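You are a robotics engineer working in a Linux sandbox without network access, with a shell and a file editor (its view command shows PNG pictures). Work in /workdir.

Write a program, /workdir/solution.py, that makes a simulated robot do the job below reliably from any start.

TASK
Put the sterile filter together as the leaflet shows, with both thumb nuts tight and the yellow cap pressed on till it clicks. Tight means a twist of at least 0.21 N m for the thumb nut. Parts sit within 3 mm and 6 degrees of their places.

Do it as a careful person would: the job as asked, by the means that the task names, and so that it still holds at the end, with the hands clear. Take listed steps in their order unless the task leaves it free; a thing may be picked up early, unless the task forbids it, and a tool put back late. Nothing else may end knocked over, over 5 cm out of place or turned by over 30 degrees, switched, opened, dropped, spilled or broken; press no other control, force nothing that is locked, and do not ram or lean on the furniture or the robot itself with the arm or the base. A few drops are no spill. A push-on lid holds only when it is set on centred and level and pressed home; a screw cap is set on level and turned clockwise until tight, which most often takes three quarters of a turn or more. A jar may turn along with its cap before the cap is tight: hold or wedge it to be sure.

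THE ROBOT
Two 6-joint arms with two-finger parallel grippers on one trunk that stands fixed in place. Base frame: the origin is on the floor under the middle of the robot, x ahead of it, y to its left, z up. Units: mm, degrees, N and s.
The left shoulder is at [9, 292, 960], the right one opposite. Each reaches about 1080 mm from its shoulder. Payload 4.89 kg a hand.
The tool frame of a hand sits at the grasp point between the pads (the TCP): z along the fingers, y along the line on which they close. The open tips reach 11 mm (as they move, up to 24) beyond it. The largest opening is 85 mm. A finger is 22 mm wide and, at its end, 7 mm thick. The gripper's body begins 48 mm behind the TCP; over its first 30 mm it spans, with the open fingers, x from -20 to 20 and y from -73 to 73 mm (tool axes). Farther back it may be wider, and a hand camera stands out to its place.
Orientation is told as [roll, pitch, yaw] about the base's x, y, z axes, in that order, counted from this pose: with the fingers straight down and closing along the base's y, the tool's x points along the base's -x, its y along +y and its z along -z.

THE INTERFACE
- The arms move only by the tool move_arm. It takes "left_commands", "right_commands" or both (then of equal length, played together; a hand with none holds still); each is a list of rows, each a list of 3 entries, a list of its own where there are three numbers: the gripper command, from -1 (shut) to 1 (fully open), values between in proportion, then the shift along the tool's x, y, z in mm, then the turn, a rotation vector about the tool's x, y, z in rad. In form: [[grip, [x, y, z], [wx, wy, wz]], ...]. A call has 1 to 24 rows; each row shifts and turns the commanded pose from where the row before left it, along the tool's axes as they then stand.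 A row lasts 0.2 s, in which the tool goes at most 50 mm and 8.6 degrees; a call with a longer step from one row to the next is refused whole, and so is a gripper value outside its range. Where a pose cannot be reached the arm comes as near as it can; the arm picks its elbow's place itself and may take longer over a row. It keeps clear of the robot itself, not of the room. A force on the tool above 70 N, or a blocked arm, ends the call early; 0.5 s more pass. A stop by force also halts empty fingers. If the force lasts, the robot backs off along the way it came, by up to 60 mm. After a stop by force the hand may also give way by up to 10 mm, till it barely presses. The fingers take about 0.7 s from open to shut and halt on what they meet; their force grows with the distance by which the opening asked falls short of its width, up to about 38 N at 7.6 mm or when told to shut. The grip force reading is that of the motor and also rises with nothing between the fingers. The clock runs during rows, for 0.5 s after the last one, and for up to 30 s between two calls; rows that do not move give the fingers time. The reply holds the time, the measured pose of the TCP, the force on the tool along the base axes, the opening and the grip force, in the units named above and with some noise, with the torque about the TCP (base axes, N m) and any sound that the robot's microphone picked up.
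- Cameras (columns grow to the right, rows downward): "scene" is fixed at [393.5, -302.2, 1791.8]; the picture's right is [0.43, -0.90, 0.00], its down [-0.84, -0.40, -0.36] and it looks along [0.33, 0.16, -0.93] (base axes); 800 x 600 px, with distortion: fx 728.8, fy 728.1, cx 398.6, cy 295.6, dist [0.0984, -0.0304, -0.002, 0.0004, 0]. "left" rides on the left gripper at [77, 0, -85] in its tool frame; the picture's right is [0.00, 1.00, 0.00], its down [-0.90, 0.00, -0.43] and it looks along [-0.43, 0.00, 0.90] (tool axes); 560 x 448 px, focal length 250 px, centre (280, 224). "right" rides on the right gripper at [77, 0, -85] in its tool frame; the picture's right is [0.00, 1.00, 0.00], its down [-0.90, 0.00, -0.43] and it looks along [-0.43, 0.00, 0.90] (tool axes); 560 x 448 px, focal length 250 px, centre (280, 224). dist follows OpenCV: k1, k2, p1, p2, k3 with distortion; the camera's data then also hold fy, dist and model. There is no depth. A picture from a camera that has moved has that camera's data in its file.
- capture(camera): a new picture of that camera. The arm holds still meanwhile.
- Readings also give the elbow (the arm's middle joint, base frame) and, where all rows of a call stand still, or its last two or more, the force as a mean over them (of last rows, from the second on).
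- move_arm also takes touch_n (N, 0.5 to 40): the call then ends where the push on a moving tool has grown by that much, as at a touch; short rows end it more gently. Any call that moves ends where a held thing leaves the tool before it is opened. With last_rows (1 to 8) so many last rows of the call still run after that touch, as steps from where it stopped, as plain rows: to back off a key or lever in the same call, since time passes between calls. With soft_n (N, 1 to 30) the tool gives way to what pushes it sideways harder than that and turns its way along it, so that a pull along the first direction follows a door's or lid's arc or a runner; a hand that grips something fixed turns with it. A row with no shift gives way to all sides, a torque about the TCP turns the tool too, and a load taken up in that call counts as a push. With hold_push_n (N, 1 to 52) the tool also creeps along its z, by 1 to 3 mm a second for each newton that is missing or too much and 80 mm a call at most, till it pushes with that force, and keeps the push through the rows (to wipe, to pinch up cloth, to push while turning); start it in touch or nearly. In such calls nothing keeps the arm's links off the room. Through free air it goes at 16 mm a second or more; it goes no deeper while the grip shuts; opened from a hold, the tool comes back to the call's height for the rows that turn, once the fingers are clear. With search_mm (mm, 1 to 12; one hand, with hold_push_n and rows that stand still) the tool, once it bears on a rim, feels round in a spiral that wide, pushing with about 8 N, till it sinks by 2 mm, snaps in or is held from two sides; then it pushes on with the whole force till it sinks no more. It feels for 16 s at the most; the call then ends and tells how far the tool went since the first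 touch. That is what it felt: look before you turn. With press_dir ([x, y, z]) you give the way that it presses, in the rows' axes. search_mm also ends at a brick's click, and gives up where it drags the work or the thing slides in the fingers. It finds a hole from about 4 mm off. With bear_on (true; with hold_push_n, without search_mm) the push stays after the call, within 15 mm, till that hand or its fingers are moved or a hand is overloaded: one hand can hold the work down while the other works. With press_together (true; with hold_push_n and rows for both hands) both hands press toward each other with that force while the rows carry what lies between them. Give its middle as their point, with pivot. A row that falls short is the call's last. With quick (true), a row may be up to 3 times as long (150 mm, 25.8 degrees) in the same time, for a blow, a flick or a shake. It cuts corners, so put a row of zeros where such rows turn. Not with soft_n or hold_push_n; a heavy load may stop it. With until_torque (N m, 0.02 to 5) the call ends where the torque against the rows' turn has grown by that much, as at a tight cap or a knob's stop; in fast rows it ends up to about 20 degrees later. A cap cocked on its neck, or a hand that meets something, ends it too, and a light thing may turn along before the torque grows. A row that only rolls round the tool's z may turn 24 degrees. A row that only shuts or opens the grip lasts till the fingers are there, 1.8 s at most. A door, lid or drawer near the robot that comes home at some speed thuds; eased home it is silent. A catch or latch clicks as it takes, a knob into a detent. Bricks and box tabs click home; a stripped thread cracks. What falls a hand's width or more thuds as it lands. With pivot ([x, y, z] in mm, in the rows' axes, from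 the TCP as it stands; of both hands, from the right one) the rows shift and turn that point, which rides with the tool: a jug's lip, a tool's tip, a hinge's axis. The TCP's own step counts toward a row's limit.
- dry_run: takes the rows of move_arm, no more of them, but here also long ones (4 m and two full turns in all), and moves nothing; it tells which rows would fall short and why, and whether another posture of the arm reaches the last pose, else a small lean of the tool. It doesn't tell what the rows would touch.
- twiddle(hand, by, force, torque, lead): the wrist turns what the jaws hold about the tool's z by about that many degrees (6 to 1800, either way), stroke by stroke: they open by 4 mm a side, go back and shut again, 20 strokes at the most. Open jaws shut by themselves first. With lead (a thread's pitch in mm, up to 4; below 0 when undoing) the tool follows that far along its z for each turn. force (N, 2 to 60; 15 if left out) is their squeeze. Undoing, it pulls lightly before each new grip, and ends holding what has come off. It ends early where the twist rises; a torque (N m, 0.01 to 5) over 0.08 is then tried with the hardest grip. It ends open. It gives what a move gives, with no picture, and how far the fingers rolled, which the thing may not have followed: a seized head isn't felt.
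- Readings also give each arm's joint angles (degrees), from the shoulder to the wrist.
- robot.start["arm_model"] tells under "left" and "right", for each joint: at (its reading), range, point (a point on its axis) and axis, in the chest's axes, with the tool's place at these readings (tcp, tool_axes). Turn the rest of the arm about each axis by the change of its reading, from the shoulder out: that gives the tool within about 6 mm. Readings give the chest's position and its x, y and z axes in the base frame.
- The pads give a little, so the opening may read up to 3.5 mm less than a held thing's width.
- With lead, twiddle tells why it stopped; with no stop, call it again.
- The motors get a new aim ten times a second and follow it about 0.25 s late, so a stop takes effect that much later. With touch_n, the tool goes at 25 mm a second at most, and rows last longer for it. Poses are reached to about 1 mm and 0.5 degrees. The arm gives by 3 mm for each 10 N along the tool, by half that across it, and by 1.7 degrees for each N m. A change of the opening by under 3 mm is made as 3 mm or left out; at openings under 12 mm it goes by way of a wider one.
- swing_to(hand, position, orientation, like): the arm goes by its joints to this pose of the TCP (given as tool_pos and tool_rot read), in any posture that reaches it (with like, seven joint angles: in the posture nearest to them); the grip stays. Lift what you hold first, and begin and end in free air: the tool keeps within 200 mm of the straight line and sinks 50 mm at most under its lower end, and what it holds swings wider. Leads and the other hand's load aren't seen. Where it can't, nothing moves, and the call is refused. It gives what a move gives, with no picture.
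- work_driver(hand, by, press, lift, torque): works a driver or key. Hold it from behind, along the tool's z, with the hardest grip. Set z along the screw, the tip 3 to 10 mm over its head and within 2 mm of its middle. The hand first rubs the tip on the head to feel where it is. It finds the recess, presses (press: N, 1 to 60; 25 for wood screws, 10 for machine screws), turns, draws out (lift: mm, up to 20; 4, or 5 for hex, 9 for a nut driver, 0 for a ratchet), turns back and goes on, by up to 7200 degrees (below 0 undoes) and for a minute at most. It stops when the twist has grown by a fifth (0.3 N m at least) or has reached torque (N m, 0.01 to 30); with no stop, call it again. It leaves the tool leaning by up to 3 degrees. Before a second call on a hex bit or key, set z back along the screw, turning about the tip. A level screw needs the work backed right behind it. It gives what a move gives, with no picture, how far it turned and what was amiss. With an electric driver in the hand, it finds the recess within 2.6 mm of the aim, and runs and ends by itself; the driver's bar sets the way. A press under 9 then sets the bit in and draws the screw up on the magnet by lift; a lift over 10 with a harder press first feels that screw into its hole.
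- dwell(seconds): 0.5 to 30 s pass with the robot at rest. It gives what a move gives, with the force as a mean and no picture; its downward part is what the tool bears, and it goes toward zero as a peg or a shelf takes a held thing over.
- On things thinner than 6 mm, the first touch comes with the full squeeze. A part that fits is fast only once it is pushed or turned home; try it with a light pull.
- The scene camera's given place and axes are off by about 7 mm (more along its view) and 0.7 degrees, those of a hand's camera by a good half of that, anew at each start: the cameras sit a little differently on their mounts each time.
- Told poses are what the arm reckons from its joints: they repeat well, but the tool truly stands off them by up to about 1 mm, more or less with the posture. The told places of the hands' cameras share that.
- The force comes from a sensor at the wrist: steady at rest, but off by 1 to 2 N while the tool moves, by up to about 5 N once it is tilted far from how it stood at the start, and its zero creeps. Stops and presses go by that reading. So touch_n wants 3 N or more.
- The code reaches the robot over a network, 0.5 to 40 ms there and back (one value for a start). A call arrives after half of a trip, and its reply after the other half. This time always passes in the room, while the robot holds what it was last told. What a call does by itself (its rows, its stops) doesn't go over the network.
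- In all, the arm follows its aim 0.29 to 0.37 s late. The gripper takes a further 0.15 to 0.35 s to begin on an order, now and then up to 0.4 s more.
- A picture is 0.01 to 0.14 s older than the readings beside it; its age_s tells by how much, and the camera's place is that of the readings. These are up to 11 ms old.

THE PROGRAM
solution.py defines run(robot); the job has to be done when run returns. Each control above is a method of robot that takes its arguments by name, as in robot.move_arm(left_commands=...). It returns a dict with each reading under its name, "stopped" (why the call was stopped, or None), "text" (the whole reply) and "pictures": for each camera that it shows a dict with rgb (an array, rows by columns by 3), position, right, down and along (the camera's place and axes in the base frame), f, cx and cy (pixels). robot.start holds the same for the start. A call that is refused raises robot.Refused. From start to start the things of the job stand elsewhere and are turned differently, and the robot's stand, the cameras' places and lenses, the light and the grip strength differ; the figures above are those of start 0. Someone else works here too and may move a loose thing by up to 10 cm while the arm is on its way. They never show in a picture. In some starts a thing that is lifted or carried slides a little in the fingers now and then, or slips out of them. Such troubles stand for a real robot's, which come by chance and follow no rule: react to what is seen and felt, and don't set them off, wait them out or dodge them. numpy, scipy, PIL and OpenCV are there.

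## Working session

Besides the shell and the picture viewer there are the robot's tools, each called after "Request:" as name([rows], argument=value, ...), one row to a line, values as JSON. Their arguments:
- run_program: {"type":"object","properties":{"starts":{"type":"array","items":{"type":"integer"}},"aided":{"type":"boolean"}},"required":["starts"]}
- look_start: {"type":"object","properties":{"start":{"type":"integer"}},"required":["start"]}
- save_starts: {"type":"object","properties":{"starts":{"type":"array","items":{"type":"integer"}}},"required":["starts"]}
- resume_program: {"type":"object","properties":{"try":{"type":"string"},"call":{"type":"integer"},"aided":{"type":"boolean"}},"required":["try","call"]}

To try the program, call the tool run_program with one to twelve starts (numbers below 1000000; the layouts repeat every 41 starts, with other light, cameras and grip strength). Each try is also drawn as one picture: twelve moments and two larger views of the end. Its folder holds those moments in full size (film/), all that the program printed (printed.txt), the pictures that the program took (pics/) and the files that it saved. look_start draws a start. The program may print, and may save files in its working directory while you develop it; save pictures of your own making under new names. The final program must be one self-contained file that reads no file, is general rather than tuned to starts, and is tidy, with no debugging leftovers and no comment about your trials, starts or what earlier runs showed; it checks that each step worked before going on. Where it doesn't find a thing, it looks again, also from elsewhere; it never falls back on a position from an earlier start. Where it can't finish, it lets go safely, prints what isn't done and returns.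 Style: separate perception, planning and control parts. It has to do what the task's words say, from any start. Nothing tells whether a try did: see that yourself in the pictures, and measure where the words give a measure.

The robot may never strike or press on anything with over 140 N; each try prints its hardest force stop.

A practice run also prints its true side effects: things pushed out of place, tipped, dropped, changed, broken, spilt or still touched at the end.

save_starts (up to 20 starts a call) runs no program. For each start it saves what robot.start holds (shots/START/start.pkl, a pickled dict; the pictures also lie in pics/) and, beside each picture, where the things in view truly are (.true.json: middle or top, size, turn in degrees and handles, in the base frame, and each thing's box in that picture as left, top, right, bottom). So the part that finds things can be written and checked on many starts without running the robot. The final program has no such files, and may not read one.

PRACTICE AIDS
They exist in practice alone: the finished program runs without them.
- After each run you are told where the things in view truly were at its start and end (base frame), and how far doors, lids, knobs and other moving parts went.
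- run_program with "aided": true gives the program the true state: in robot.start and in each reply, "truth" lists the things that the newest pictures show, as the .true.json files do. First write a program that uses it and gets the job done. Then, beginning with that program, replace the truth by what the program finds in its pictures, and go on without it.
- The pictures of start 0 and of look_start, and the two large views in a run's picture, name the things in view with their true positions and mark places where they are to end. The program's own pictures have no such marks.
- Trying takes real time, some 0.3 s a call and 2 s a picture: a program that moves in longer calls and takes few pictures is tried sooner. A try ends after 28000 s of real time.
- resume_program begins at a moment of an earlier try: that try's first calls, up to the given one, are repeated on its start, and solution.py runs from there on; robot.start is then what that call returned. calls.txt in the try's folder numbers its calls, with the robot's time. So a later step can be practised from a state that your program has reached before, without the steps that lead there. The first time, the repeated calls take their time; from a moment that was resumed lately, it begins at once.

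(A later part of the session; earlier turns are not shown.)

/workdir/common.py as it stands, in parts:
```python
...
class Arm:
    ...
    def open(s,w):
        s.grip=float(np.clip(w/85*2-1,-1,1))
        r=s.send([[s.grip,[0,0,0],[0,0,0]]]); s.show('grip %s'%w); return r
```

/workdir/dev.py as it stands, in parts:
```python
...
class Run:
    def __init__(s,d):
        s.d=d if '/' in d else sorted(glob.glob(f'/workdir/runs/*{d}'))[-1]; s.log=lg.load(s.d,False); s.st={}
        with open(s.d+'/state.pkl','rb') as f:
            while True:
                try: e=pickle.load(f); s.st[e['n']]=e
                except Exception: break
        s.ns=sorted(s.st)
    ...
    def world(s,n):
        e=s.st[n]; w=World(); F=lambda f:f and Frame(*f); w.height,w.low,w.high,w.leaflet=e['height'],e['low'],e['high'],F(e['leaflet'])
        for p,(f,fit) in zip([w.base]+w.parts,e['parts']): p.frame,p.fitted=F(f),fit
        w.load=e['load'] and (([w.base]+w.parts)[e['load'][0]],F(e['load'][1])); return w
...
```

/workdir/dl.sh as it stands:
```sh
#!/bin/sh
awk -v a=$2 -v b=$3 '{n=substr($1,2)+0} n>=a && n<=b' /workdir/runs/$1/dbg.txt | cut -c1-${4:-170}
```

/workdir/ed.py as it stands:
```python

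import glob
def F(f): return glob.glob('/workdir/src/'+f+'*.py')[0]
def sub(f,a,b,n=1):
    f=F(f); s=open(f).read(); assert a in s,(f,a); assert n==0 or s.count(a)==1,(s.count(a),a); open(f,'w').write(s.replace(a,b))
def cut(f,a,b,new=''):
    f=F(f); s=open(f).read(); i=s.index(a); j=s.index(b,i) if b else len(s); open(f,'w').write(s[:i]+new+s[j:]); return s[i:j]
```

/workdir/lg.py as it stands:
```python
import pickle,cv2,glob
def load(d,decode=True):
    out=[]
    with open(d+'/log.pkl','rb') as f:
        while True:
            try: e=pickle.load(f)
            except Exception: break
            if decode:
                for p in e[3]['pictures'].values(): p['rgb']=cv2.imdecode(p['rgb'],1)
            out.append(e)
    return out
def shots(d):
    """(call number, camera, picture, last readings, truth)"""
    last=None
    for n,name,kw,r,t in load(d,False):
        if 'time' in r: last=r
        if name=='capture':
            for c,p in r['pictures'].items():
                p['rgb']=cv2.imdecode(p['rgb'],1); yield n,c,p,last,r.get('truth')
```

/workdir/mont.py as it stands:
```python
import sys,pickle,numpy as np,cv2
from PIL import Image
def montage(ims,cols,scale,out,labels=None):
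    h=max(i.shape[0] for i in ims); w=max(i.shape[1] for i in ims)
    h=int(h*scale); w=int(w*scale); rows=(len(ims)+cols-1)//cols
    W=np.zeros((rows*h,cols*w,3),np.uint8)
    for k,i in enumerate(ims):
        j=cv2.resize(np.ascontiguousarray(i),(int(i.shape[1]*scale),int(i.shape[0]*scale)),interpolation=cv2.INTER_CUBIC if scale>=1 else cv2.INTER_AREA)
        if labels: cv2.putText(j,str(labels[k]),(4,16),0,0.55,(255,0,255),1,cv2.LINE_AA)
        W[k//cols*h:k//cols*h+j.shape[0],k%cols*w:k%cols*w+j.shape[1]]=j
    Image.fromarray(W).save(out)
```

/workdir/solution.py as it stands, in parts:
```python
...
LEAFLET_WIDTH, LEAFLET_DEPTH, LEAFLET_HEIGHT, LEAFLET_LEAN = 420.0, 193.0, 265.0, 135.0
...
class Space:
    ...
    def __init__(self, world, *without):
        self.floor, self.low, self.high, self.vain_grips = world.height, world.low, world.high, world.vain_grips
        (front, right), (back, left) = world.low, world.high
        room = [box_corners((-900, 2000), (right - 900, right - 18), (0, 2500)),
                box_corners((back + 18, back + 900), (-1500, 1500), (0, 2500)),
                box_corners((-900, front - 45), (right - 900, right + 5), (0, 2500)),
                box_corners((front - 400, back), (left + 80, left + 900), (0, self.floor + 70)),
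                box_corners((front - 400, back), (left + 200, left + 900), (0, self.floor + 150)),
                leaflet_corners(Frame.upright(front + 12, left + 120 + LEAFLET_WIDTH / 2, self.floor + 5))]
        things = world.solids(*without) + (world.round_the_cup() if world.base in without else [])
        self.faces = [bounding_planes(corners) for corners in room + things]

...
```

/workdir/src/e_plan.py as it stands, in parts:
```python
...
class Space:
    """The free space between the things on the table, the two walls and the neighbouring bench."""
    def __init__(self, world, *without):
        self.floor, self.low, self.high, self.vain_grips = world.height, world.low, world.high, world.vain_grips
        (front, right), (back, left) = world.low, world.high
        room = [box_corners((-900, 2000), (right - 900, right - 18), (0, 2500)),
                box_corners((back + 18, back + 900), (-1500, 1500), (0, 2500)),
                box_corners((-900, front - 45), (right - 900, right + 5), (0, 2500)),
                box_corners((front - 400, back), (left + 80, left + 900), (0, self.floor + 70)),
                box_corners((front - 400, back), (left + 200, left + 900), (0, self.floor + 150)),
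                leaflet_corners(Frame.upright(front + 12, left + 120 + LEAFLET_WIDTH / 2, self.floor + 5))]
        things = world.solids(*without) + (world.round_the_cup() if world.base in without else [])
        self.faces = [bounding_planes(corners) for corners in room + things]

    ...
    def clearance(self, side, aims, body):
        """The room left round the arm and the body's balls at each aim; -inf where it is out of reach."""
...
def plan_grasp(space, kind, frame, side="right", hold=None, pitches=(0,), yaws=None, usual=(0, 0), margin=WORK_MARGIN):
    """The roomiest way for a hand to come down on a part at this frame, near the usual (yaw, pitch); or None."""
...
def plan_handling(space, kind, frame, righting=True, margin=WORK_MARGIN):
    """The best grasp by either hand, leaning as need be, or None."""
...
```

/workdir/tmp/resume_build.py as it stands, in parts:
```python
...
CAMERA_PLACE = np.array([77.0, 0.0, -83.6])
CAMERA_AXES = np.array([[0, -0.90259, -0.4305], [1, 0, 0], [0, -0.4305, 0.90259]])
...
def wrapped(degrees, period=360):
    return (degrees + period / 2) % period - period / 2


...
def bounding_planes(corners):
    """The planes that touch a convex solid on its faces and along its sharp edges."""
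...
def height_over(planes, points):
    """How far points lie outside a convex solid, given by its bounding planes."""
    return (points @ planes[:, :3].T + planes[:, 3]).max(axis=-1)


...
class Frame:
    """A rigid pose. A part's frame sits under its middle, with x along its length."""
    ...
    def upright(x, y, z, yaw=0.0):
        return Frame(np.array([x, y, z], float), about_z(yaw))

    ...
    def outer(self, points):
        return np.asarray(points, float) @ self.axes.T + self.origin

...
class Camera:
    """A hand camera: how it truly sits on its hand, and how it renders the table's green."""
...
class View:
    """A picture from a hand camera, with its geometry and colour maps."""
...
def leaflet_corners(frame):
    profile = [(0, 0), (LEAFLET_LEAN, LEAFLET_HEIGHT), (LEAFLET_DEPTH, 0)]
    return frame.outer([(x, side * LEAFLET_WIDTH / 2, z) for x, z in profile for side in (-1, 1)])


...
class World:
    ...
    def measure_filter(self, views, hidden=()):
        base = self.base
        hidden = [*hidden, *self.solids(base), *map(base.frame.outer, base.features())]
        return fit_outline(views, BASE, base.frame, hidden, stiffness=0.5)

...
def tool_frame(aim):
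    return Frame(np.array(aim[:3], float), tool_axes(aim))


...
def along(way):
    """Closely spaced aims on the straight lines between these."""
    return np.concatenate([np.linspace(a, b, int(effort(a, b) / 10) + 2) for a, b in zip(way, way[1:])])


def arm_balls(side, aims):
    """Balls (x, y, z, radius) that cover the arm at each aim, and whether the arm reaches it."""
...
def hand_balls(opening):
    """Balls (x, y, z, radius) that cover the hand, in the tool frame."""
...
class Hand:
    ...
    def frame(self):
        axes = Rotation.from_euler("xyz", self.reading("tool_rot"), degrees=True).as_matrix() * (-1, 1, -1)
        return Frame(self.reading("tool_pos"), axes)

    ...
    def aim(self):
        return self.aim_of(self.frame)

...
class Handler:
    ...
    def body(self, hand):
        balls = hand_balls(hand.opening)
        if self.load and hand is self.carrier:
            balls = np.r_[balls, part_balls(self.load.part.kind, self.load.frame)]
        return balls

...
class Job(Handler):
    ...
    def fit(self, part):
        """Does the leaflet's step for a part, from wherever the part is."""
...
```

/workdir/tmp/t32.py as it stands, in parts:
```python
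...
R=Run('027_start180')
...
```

```bash
cd /workdir; export OMP_NUM_THREADS=1 OPENBLAS_NUM_THREADS=1; ls runs/040_start40/pics | head -5; ls runs/040_start40/pics | wc -l; grep -c capture runs/040_start40/calls.txt; grep -n twiddle runs/040_start40/calls.txt; cat $(ls runs/040_start40/pics/*.json | tail -1); sed -n 1,60p src/b_view.py; cat > tmp/mv.py <<'P'
import glob,os,sys,numpy as np
sys.path.insert(0,'/workdir'); import lg
for d in sorted(glob.glob('runs/02[456]*')+glob.glob('runs/035*')+glob.glob('runs/04[12]*')):
    if not os.path.exists(d+'/log.pkl') or '173' in d: continue
    L=lg.load('/workdir/'+d,False); out=[]
    for name in ('filter leaflet','filter base'):
        last=None
        for l in L:
            for q in l[3].get('truth') or []:
                if q['name']==name:
                    c=np.r_[q['centre'][:2],q['yaw']]
                    if last is not None and abs(c-last).max()>1.5: out.append((name[7:],l[0],l[1],l[2].get('touch_n'),(c-last).astype(int).tolist()))
                    last=c
    if out: print(d,out)
P
python3 tmp/mv.py
```

```text
000_left.json
000_left.png
000_right.json
000_right.png
000_scene.json
192
93
261:261 578.8 s twiddle
267:267 653.6 s twiddle
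273:273 699.7 s twiddle
324:324 860.2 s twiddle
330:330 933.4 s twiddle
336:336 979.6 s twiddle
347:347 1009.8 s twiddle
{"position": [775.4, -101.9, 1026.3], "right": [0.8637, 0.5039, -0.004], "down": [0.4561, -0.7783, 0.4316], "along": [0.2143, -0.3746, -0.9021], "f": 250.0, "cx": 280.0, "cy": 224.0, "age_s": 0.097}

# ======================================================================================
# Perception
# ======================================================================================

TABLE_GREENNESS = 0.12  # by how much the table is greener than grey, in log colour


def ramp(value, zero, one):
    return np.clip((value - zero) / (one - zero), 0, 1)


def sample(image, pixels):
    return ndimage.map_coordinates(image, [pixels[..., 1], pixels[..., 0]], order=1, mode="constant")


def look_up(image, pixels):
    """Like sample, but coarser and quicker, for a 2-D array of pixels."""
    return cv2.remap(image, np.clip(pixels, -9, 9999).astype(np.float32), None, cv2.INTER_LINEAR)


class Camera:
    """A hand camera: how it truly sits on its hand, and how it renders the table's green."""

    def __init__(self):
        self.error = np.zeros(6)
        self.calibrated = False
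        self.table_hue = None

    def mount(self, error=None):
        return Frame(CAMERA_PLACE, CAMERA_AXES).nudged(self.error if error is None else error)


class View:
    """A picture from a hand camera, with its geometry and colour maps."""

    def __init__(self, camera, picture, tcp, opening):
        self.camera, self.opening = camera, opening
        self.rgb = np.asarray(picture["rgb"])
        self.focal, self.centre = picture["f"], np.array([picture["cx"], picture["cy"]])
        told = np.array([picture["right"], picture["down"], picture["along"]]).T
        axes = Rotation.from_matrix(told @ CAMERA_AXES.T).as_matrix()
        self.tool = Frame(np.array(tcp, float), axes)
        self._read_colours()

    def eye(self, error=None):
        return self.tool @ self.camera.mount(error)

    def project(self, points, error=None):
        local = self.eye(error).inner(points)
        return self.centre + self.focal * local[..., :2] / np.maximum(local[..., 2:], 1.0)

    def scale(self, point):
        """Pixels per mm at a point."""
        return self.focal / max(self.eye().inner(point)[2], 1.0)

    def clear(self, solids=()):
        """1 where neither the hand nor any of these convex solids is in the picture."""
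        hand = [self.tool.outer(box) for box in hand_boxes(self.opening)]
runs/024_start131 [('leaflet', 84, 'move_arm', None, [2, 0, 0]), ('base', 179, 'move_arm', None, [-3, 0, 4])]
runs/025_start135 [('base', 60, 'move_arm', 25, [-21, -4, 1])]
runs/025_start137 [('leaflet', 208, 'move_arm', 7, [1, 3, 0])]
runs/026_start145 [('base', 60, 'move_arm', 25, [-55, -9, 2])]
runs/026_start148 [('base', 59, 'move_arm', 25, [-32, -26, -4]), ('base', 73, 'move_arm', 25, [-12, -4, 0])]
runs/035_start166 [('leaflet', 194, 'move_arm', 5, [2, 0, 0]), ('leaflet', 195, 'move_arm', None, [4, 1, 1])]
runs/035_start176 [('base', 59, 'move_arm', 25, [-24, 0, 1])]
runs/035_start178 [('leaflet', 251, 'move_arm', 7, [1, 4, 0])]
runs/035_start189 [('base', 55, 'move_arm', 25, [-37, -31, -1])]
runs/035_start227 [('base', 62, 'move_arm', 25, [-54, -7, 3])]
```

```bash
cd /workdir; export OMP_NUM_THREADS=1 OPENBLAS_NUM_THREADS=1; cat > tmp/t40.py <<'P'
exec(open('dev.py').read())
import json
for d,n in (('024_start131',84),('024_start131',179),('025_start137',208),('035_start166',194),('035_start166',195),('035_start178',251)):
    r=Run(d); L=r.log; w=r.world(max(m for m in r.ns if m<n)); side='left' if 'left_commands' in L[n][2] else 'right'
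    A=lambda n:np.r_[L[n][3][side+'_tool_pos'],L[n][3][side+'_tool_rot'][2],L[n][3][side+'_tool_rot'][1]]
    m=max(k for k in range(n) if side+'_tool_pos' in L[k][3]); a,b=A(m),A(n); b[3]=a[3]+wrapped(b[3]-a[3]); aims=along([a,b]); body=hand_balls(L[n][3][side+'_width'])
    q=next(q for l in L for q in l[3].get('truth') or [] if q['name']=='filter leaflet'); tf=Frame.upright(*q['centre'][:2],740,q['yaw']+90)@Frame.upright(-96.5,0,0)
    B=np.array([np.r_[arm_balls(side,x[None])[0][0],np.c_[tool_frame(x).outer(body[:,:3]),body[:,3]]] for x in aims])
    for nm,f in (('model',w.leaflet),('true',tf)):
        g=(height_over(bounding_planes(leaflet_corners(f)),B[...,:3])-B[...,3]).min(0); o=np.argsort(g)[:3]
        print(d,n,side,a,b,nm,f.origin[:2],[(int(i),round(float(g[i]),1)) for i in o])
# where the base stood in each picture of 040_start40
r=Run('042_start40'); e=[q for q in r.st.values() if q['side']=='right'][-1]; cam=Camera(); cam.error,cam.calibrated,cam.table_hue=e['err'],True,e['hue']; w=r.world(r.ns[-1])
calls=[l.split() for l in open('runs/040_start40/calls.txt')]; caps=[c[0] for c in calls if c[-1]=='capture']
fs=[f for f in sorted(glob.glob('runs/040_start40/pics/*.json')) if '/000_' not in f]
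for n,f in list(zip(caps,fs))[18:]:
    if 'right' not in f: continue
    p=json.load(open(f)); p['rgb']=cv2.imread(f[:-4]+'png')[...,::-1].copy(); R=np.array([p['right'],p['down'],p['along']]).T@CAMERA_AXES.T
    v=View(cam,p,p['position']-R@CAMERA_PLACE,85); fit=w.measure_filter([v])
    if fit.visible>.3: print(n,fit.frame.origin[:2],'%.1f s%.2f'%(fit.frame.yaw,fit.support))
P
python3 tmp/t40.py
```

```text
024_start131 84 right [ 892.4 -177.5  829.7   47.3    0. ] [ 926.6 -257.4  779.5   47.3   -0.1] model [ 956. -168.] [(27, 8.5), (30, 8.8), (36, 12.4)]
024_start131 84 right [ 892.4 -177.5  829.7   47.3    0. ] [ 926.6 -257.4  779.5   47.3   -0.1] true [ 947.5 -167. ] [(27, 0.6), (30, 0.9), (36, 4.6)]
024_start131 179 right [ 841.7 -164.3  886.6   87.1    0.1] [ 837.3 -164.2  882.    91.3    0.3] model [ 956. -168.] [(30, 127.4), (33, 127.8), (36, 128.6)]
024_start131 179 right [ 841.7 -164.3  886.6   87.1    0.1] [ 837.3 -164.2  882.    91.3    0.3] true [ 947.5 -167. ] [(30, 119.5), (33, 120.0), (36, 120.8)]
025_start137 208 right [ 994.4 -474.6  824.4    5.1  -18.2] [ 994.2 -474.9  766.6    5.1  -18.2] model [ 948. -212.] [(24, 2.0), (22, 2.1), (23, 3.1)]
025_start137 208 right [ 994.4 -474.6  824.4    5.1  -18.2] [ 994.2 -474.9  766.6    5.1  -18.2] true [ 942.5 -210. ] [(24, -0.3), (22, 4.1), (23, 5.0)]
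035_start166 194 right [ 925.  -323.5  782.2   79.9   -0.1] [ 925.  -324.   774.4   79.9   -0.1] model [ 948. -232.] [(30, 6.1), (36, 7.5), (33, 7.6)]
035_start166 194 right [ 925.  -323.5  782.2   79.9   -0.1] [ 925.  -324.   774.4   79.9   -0.1] true [ 942.5 -231. ] [(30, -0.0), (36, 1.4), (33, 1.6)]
035_start166 195 right [ 925.  -324.   774.4   79.9   -0.1] [ 925.  -324.   774.4   79.9   -0.1] model [ 948. -232.] [(30, 0.9), (36, 2.3), (33, 2.5)]
035_start166 195 right [ 925.  -324.   774.4   79.9   -0.1] [ 925.  -324.   774.4   79.9   -0.1] true [ 942.5 -231. ] [(30, -5.1), (36, -3.7), (33, -3.6)]
035_start178 251 right [ 994.3 -475.2  824.1    5.   -14.9] [ 994.7 -474.8  768.3    5.   -14.9] model [ 948. -212.] [(24, -0.1), (22, 2.2), (23, 3.0)]
035_start178 251 right [ 994.3 -475.2  824.1    5.   -14.9] [ 994.7 -474.8  768.3    5.   -14.9] true [ 942.5 -210. ] [(24, -2.1), (22, 4.2), (23, 5.0)]
54 [ 813.11 -161.06] 63.8 s0.93
59 [ 812.8 -161.3] 63.7 s1.00
92 [ 813.09 -161.22] 63.7 s0.95
97 [ 812.89 -161.09] 63.8 s1.00
113 [ 812.18 -160.89] 64.0 s0.93
116 [ 812.85 -161.1 ] 63.7 s0.92
125 [ 812.84 -161.1 ] 63.7 s1.00
152 [ 813.2  -160.88] 63.9 s1.00
162 [ 812.74 -161.04] 63.8 s1.00
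174 [ 811.9 -161.2] 63.7 s0.87
183 [ 812.76 -161.69] 63.8 s1.00
185 [ 812.71 -162.01] 63.5 s1.00
196 [ 812.87 -161.84] 63.6 s1.00
198 [ 812.92 -161.64] 63.8 s1.00
199 [ 812.95 -161.65] 63.8 s1.00
201 [ 812.62 -161.87] 63.6 s1.00
203 [ 812.1  -160.75] 63.7 s1.00
205 [ 812.95 -161.42] 63.7 s1.00
211 [ 811.91 -161.03] 63.7 s1.00
213 [ 812.34 -161.49] 63.9 s1.00
216 [ 812.41 -161.53] 63.9 s0.95
218 [ 812.7 -161.6] 63.7 s1.00
222 [ 812.53 -161.17] 63.5 s1.00
227 [ 811.77 -161.51] 63.9 s1.00
229 [ 811.98 -160.97] 63.8 s1.00
240 [ 812.81 -161.29] 63.9 s0.92
243 [ 813.01 -161.56] 63.9 s1.00
255 [ 815.44 -168.67] 58.9 s1.00
257 [ 815.61 -169.28] 58.9 s1.00
276 [ 815.33 -168.93] 58.9 s1.00
278 [ 815.46 -169.45] 58.8 s1.00
292 [ 814.79 -168.23] 58.9 s1.00
302 [ 813.46 -168.53] 59.2 s0.46
305 [ 814.37 -168.55] 58.6 s0.95
313 [ 814.58 -168.56] 58.7 s0.91
315 [ 814.14 -168.56] 58.8 s1.00
339 [ 815.75 -168.92] 58.8 s1.00
341 [ 815.18 -169.65] 58.6 s1.00
350 [ 815.46 -168.53] 58.9 s1.00
352 [ 815.34 -169.1 ] 58.9 s1.00
356 [ 815.32 -168.77] 58.9 s0.89
368 [ 813.52 -168.3 ] 58.9 s0.67
371 [ 814.29 -168.49] 58.7 s0.95
380 [ 814.68 -168.31] 58.8 s0.95
382 [ 814.09 -168.61] 58.8 s0.98
393 [ 815.62 -168.62] 59.1 s1.00
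395 [ 815.46 -169.  ] 58.8 s1.00
```

```bash
cd /workdir; sed -n 228,262p runs/040_start40/calls.txt | tr '\n' ';'; ./dl.sh 024_start131 165 190; python3 - <<'P'
import glob,cv2,numpy as np,lg
calls=[l.split() for l in open('runs/040_start40/calls.txt')]; caps=[int(c[0]) for c in calls if c[-1]=='capture']
fs=dict(zip(caps,[f for f in sorted(glob.glob('runs/040_start40/pics/*.png')) if '/000_' not in f]))
ns=[n for n in caps if 229<n<=257]; print(ns)
ims=[(255*(cv2.imread(fs[n])/255.)**.7).astype(np.uint8) for n in ns][-6:]
cv2.imwrite('tmp/x.png',np.vstack([np.hstack(ims[:3]),np.hstack(ims[3:6])]))
L=lg.load('/workdir/runs/024_start131',False)
for n in range(177,182): print(n,{k:v for k,v in L[n][2].items() if 'commands' not in k},L[n][3].get('right_tool_pos'),L[n][3].get('right_force'),L[n][3]['stopped'])
P
```

```text
228 440.0 s move_arm;229 440.1 s capture;230 442.7 s move_arm;231 446.9 s move_arm;232 448.6 s move_arm;233 448.6 s capture;234 451.8 s move_arm;235 454.0 s move_arm;236 454.0 s capture;237 456.1 s move_arm;238 458.9 s move_arm;239 461.1 s move_arm;240 461.1 s capture;241 464.2 s move_arm;242 466.1 s move_arm;243 466.1 s capture;244 468.2 s move_arm;245 469.7 s move_arm;246 471.2 s move_arm;247 472.7 s move_arm;248 474.2 s move_arm;249 477.9 s move_arm;250 495.6 s move_arm;251 497.7 s move_arm;252 499.2 s move_arm;253 500.9 s move_arm;254 502.4 s move_arm;255 502.5 s capture;256 505.4 s move_arm;257 505.5 s capture;258 507.2 s move_arm;259 510.2 s move_arm;260 512.3 s move_arm;261 578.8 s twiddle;262 580.3 s move_arm;#165 pose head plate 1 [714.37 -94.89 743.55] [ 0.01 -0.01  1.  ] 0.85 1.00 True
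#165 held head plate [ 0.04 -0.01  0.86] True
#166 way [[714, -95, 778, 72, 0], [740, -132, 778, 87, 0], [740, -132, 919, 87, 0], [841, -164, 919, 87, 0]]
#168 pose head plate 1 [ 740.1  -133.13  761.26] [-0.   -0.01  1.  ] 0.89 1.00 True
#168 held head plate [-0.05  0.06  0.08] True
#171 pose head plate 1 [ 841.34 -164.14  901.56] [-0.   -0.01  1.  ] 0.73 1.00 True
#171 held head plate [-0.2  -0.03  0.29] True
#171 moved? 1.1 1.00 0.22
#178 seat head plate [ 0.22 -0.18  2.8  -0.14  0.1 ] [-0.8  0.9 -1.2]
#179 felt [-4.18 -0.08 -1.8   4.06  0.3 ] None
#180 centred [-3.08  0.02 -2.1   2.06  0.  ] stopped in row 10 (right hand): the force on the tool changed by as much as was asked; the commanded pose now lies on the row
#186 filter [ 838.23 -164.6 ] 91.00 0.98 0.45 [0.17 0.12 0.14]
#186 pose head plate 2 [ 838.34 -165.4   866.02] [-0.01 -0.    1.  ] 0.82 1.00 True
#186 noted head plate [-0.81 -0.08 -1.39] 0.2 121.4 True False
#190 take thumb nut right [ 790.46 -293.81  766.83  -65.      0.  ] 48 [ 790.46 -293.81] [ 790.3  -294.22]
[233, 236, 240, 243, 255, 257]
177 {'touch_n': 5} [842.0, -164.4, 890.5] [-0.7, 0.2, -1.3] None
178 {'touch_n': 5} [841.7, -164.3, 886.6] [-0.8, 0.9, -1.2] stopped in row 8 (right hand): the force on the tool changed by as much as was asked; the commanded pose now lies on the row's line, as far along as the tool got
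179 {'hold_push_n': 8, 'search_mm': 4} [837.3, -164.2, 882.0] [9.3, 2.7, 6.8] None
180 {'touch_n': 5} [838.4, -164.1, 881.7] [-0.4, 0.1, -1.1] stopped in row 10 (right hand): the force on the tool changed by as much as was asked; the commanded pose now lies on the row's line, as far along as the tool got
181 {} [838.5, -164.1, 881.8] [-0.1, 0.4, 0.5] None
```

View /workdir/tmp/x.png

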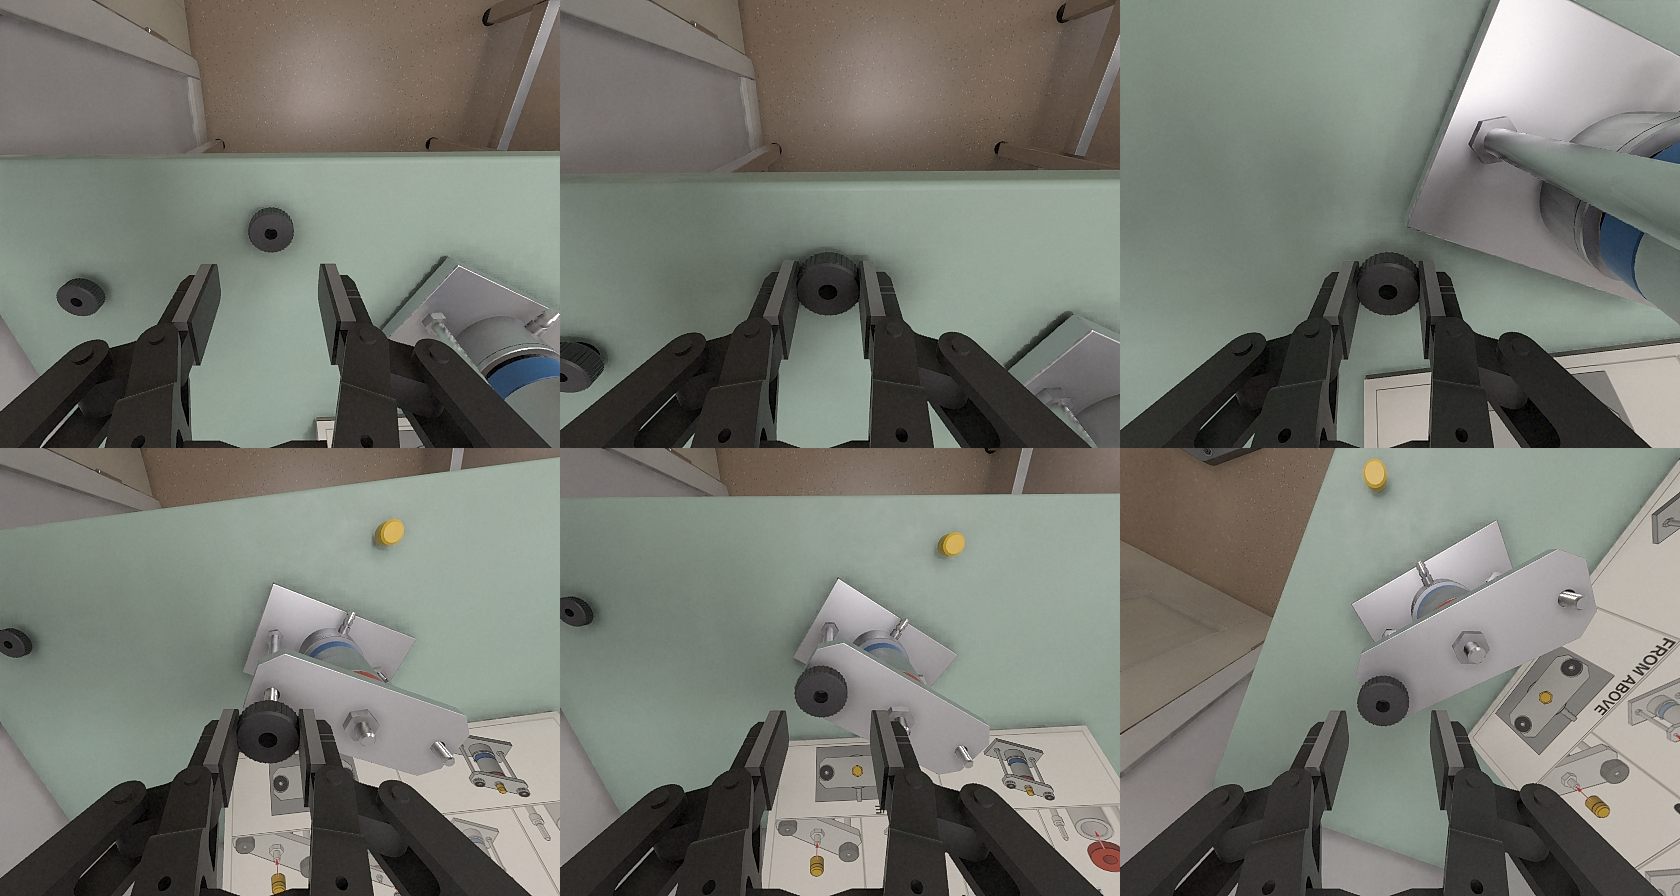

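```bash
cd /workdir; export OMP_NUM_THREADS=1 OPENBLAS_NUM_THREADS=1; cat > tmp/tl2.py <<'P'
exec(open('dev.py').read())
import os
src=open('src/e_plan.py').read()
seen={}
for d in sorted(glob.glob('runs/02[456]*')+glob.glob('runs/035*')+glob.glob('runs/04[12]*')):
    if not os.path.exists(d+'/state.pkl'): continue
    with open(d+'/state.pkl','rb') as f:
        while True:
            e=pickle.load(f)
            if all(p[0] for p in e['parts']): break
    r=Run.__new__(Run); r.st={0:e}; w=r.world(0); lay=int(d.split('start')[1])%41
    for p in w.parts:
        if p.frame.origin[1]<w.base.frame.origin[1] or plan_grasp(Space(w,p),p.kind,p.frame): continue
        out=[]
        for off in (120,90):
            exec(src.replace('left + 120','left + %d'%off)); g=plan_handling(Space(w,p),p.kind,p.frame)
            out.append(g and (g.side,g.aim[3:].tolist(),round(float(Space(w,p).clearance(g.side,g.aim,hand_balls(g.opening))[0]))))
        print(lay,p.kind.name,p.frame.origin[:2].round(),w.high[1],out,flush=True)
P
timeout 550 python3 tmp/tl2.py
```

```text
21 barrel [875.  -7.] 180.0 [('right', [0.0, -3.0], 62), ('right', [0.0, -3.0], 62)]
0 barrel [761. 168.] 256.0 [('right', [0.0, -3.0], 59), ('right', [0.0, -3.0], 59)]
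1 membrane ring [928. -17.] 228.0 [('right', [0.0, -12.0], 52), ('right', [0.0, -12.0], 52)]
1 barrel [910. 134.] 228.0 [('left', [5.0, -3.0], 18), ('left', [40.0, -9.0], 18)]
3 barrel [827.  77.] 228.0 [('right', [-75.0, 6.0], 23), ('right', [-75.0, 6.0], 23)]
5 support disc [869.  36.] 228.0 [('right', [-5.0, -6.0], 19), ('right', [-5.0, -6.0], 19)]
5 barrel [825. 134.] 228.0 [('right', [5.0, -9.0], 40), ('right', [5.0, -9.0], 40)]
6 barrel [909.  92.] 184.0 [('left', [35.0, -6.0], 18), ('right', [10.0, -21.0], 29)]
7 membrane ring [873.  38.] 224.0 [('right', [0.0, -6.0], 58), ('right', [0.0, -6.0], 58)]
7 barrel [1001.   87.] 224.0 [('left', [-15.0, -24.0], 19), ('left', [0.0, -24.0], 13)]
8 membrane ring [951. 110.] 244.0 [('left', [0.0, -9.0], 18), ('left', [0.0, -9.0], 18)]
8 barrel [781. 158.] 244.0 [('right', [0.0, -6.0], 23), ('right', [0.0, -6.0], 23)]
9 support disc [ 937. -106.] 128.0 [('right', [0.0, -6.0], 48), ('right', [0.0, -6.0], 48)]
3 barrel [827.  77.] 228.0 [('right', [-75.0, 6.0], 23), ('right', [-75.0, 6.0], 23)]
10 support disc [1031.   51.] 228.0 [('left', [-10.0, -36.0], 28), ('left', [-10.0, -36.0], 25)]
11 barrel [812.  89.] 180.0 [('right', [0.0, 0.0], 41), ('right', [0.0, 0.0], 41)]
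12 support disc [926.  69.] 228.0 [('left', [0.0, -6.0], 48), ('left', [0.0, -6.0], 39)]
13 membrane ring [906.  89.] 180.0 [('right', [25.0, -18.0], 35), ('right', [25.0, -18.0], 35)]
14 support disc [880.  62.] 180.0 [('right', [30.0, -9.0], 36), ('right', [30.0, -9.0], 36)]
15 support disc [849.  43.] 128.0 [('right', [0.0, -3.0], 62), ('right', [0.0, -3.0], 62)]
15 barrel [952.  29.] 128.0 [('right', [5.0, -24.0], 28), ('right', [5.0, -24.0], 28)]
17 support disc [827.  92.] 236.0 [('right', [0.0, -3.0], 31), ('right', [0.0, -3.0], 31)]
21 barrel [875.  -7.] 180.0 [('right', [0.0, -3.0], 62), ('right', [0.0, -3.0], 62)]
22 support disc [928.  29.] 180.0 [('right', [20.0, -18.0], 21), ('right', [20.0, -18.0], 21)]
23 membrane ring [849.  49.] 128.0 [('right', [0.0, -3.0], 45), ('right', [0.0, -3.0], 45)]
24 support disc [886.  29.] 228.0 [('right', [0.0, -9.0], 32), ('right', [0.0, -9.0], 32)]
24 membrane ring [742. 183.] 228.0 [('right', [0.0, 0.0], 45), ('right', [0.0, 0.0], 45)]
25 support disc [872.  96.] 228.0 [('left', [0.0, 0.0], 48), ('left', [0.0, 0.0], 29)]
25 barrel [962.  82.] 228.0 [('left', [0.0, -15.0], 38), ('left', [0.0, -15.0], 28)]
26 membrane ring [856. 116.] 176.0 [('right', [10.0, -12.0], 73), ('right', [10.0, -12.0], 73)]
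26 barrel [999.  72.] 176.0 [('left', [5.0, -27.0], 19), ('left', [10.0, -42.0], 16)]
0 barrel [761. 167.] 252.0 [('right', [0.0, -3.0], 58), ('right', [0.0, -3.0], 58)]
1 membrane ring [927. -16.] 232.0 [('right', [0.0, -12.0], 51), ('right', [0.0, -12.0], 51)]
1 barrel [908. 134.] 232.0 [('left', [0.0, -3.0], 22), ('left', [20.0, -9.0], 18)]
3 barrel [827.  77.] 228.0 [('right', [30.0, -3.0], 17), ('right', [30.0, -3.0], 17)]
5 support disc [869.  36.] 232.0 [('right', [-5.0, -6.0], 19), ('right', [-5.0, -6.0], 19)]
5 barrel [825. 135.] 232.0 [('right', [10.0, -9.0], 40), ('right', [10.0, -9.0], 40)]
7 membrane ring [871.  39.] 228.0 [('right', [0.0, -6.0], 53), ('right', [0.0, -6.0], 53)]
7 barrel [999.  89.] 228.0 [('left', [-20.0, -21.0], 18), ('left', [-5.0, -24.0], 11)]
8 membrane ring [951. 108.] 240.0 [('left', [-10.0, -9.0], 19), ('left', [0.0, -9.0], 15)]
8 barrel [781. 157.] 240.0 [('right', [0.0, -6.0], 24), ('right', [0.0, -6.0], 24)]
9 support disc [ 936. -106.] 128.0 [('right', [0.0, -6.0], 49), ('right', [0.0, -6.0], 49)]
10 support disc [1032.   51.] 228.0 [('left', [-10.0, -36.0], 27), ('left', [-10.0, -36.0], 25)]
12 support disc [926.  70.] 228.0 [('left', [0.0, -6.0], 42), ('left', [0.0, -6.0], 38)]
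14 support disc [879.  60.] 180.0 [('right', [15.0, -9.0], 32), ('right', [15.0, -9.0], 32)]
15 support disc [849.  43.] 132.0 [('right', [0.0, -3.0], 62), ('right', [0.0, -3.0], 62)]
15 barrel [953.  29.] 132.0 [('right', [5.0, -24.0], 28), ('right', [5.0, -24.0], 28)]
17 support disc [827.  90.] 228.0 [('right', [0.0, -3.0], 31), ('right', [0.0, -3.0], 31)]
25 support disc [873.  97.] 228.0 [('left', [0.0, 0.0], 48), ('left', [0.0, 0.0], 28)]
25 barrel [963.  82.] 228.0 [('left', [0.0, -15.0], 38), ('left', [0.0, -15.0], 28)]
22 support disc [928.  27.] 180.0 [('right', [20.0, -18.0], 21), ('right', [20.0, -18.0], 21)]
39 barrel [899. 151.] 240.0 [('left', [-40.0, 3.0], 18), ('right', [20.0, -27.0], 38)]
40 membrane ring [840. 117.] 228.0 [('right', [10.0, -9.0], 49), ('right', [10.0, -9.0], 49)]
```

```bash
cd /workdir; python3 - <<'P'
from ed import *
sub('e_plan','left + 120 + LEAFLET_WIDTH','left + 95 + LEAFLET_WIDTH')
P
./final.sh; cp solution.py bak/final_2035.py; cp -r src bak/src_2035
```

```text
1987 solution.py
once: ['dict', 'staticmethod', '__matmul__', 'isinstance']
```

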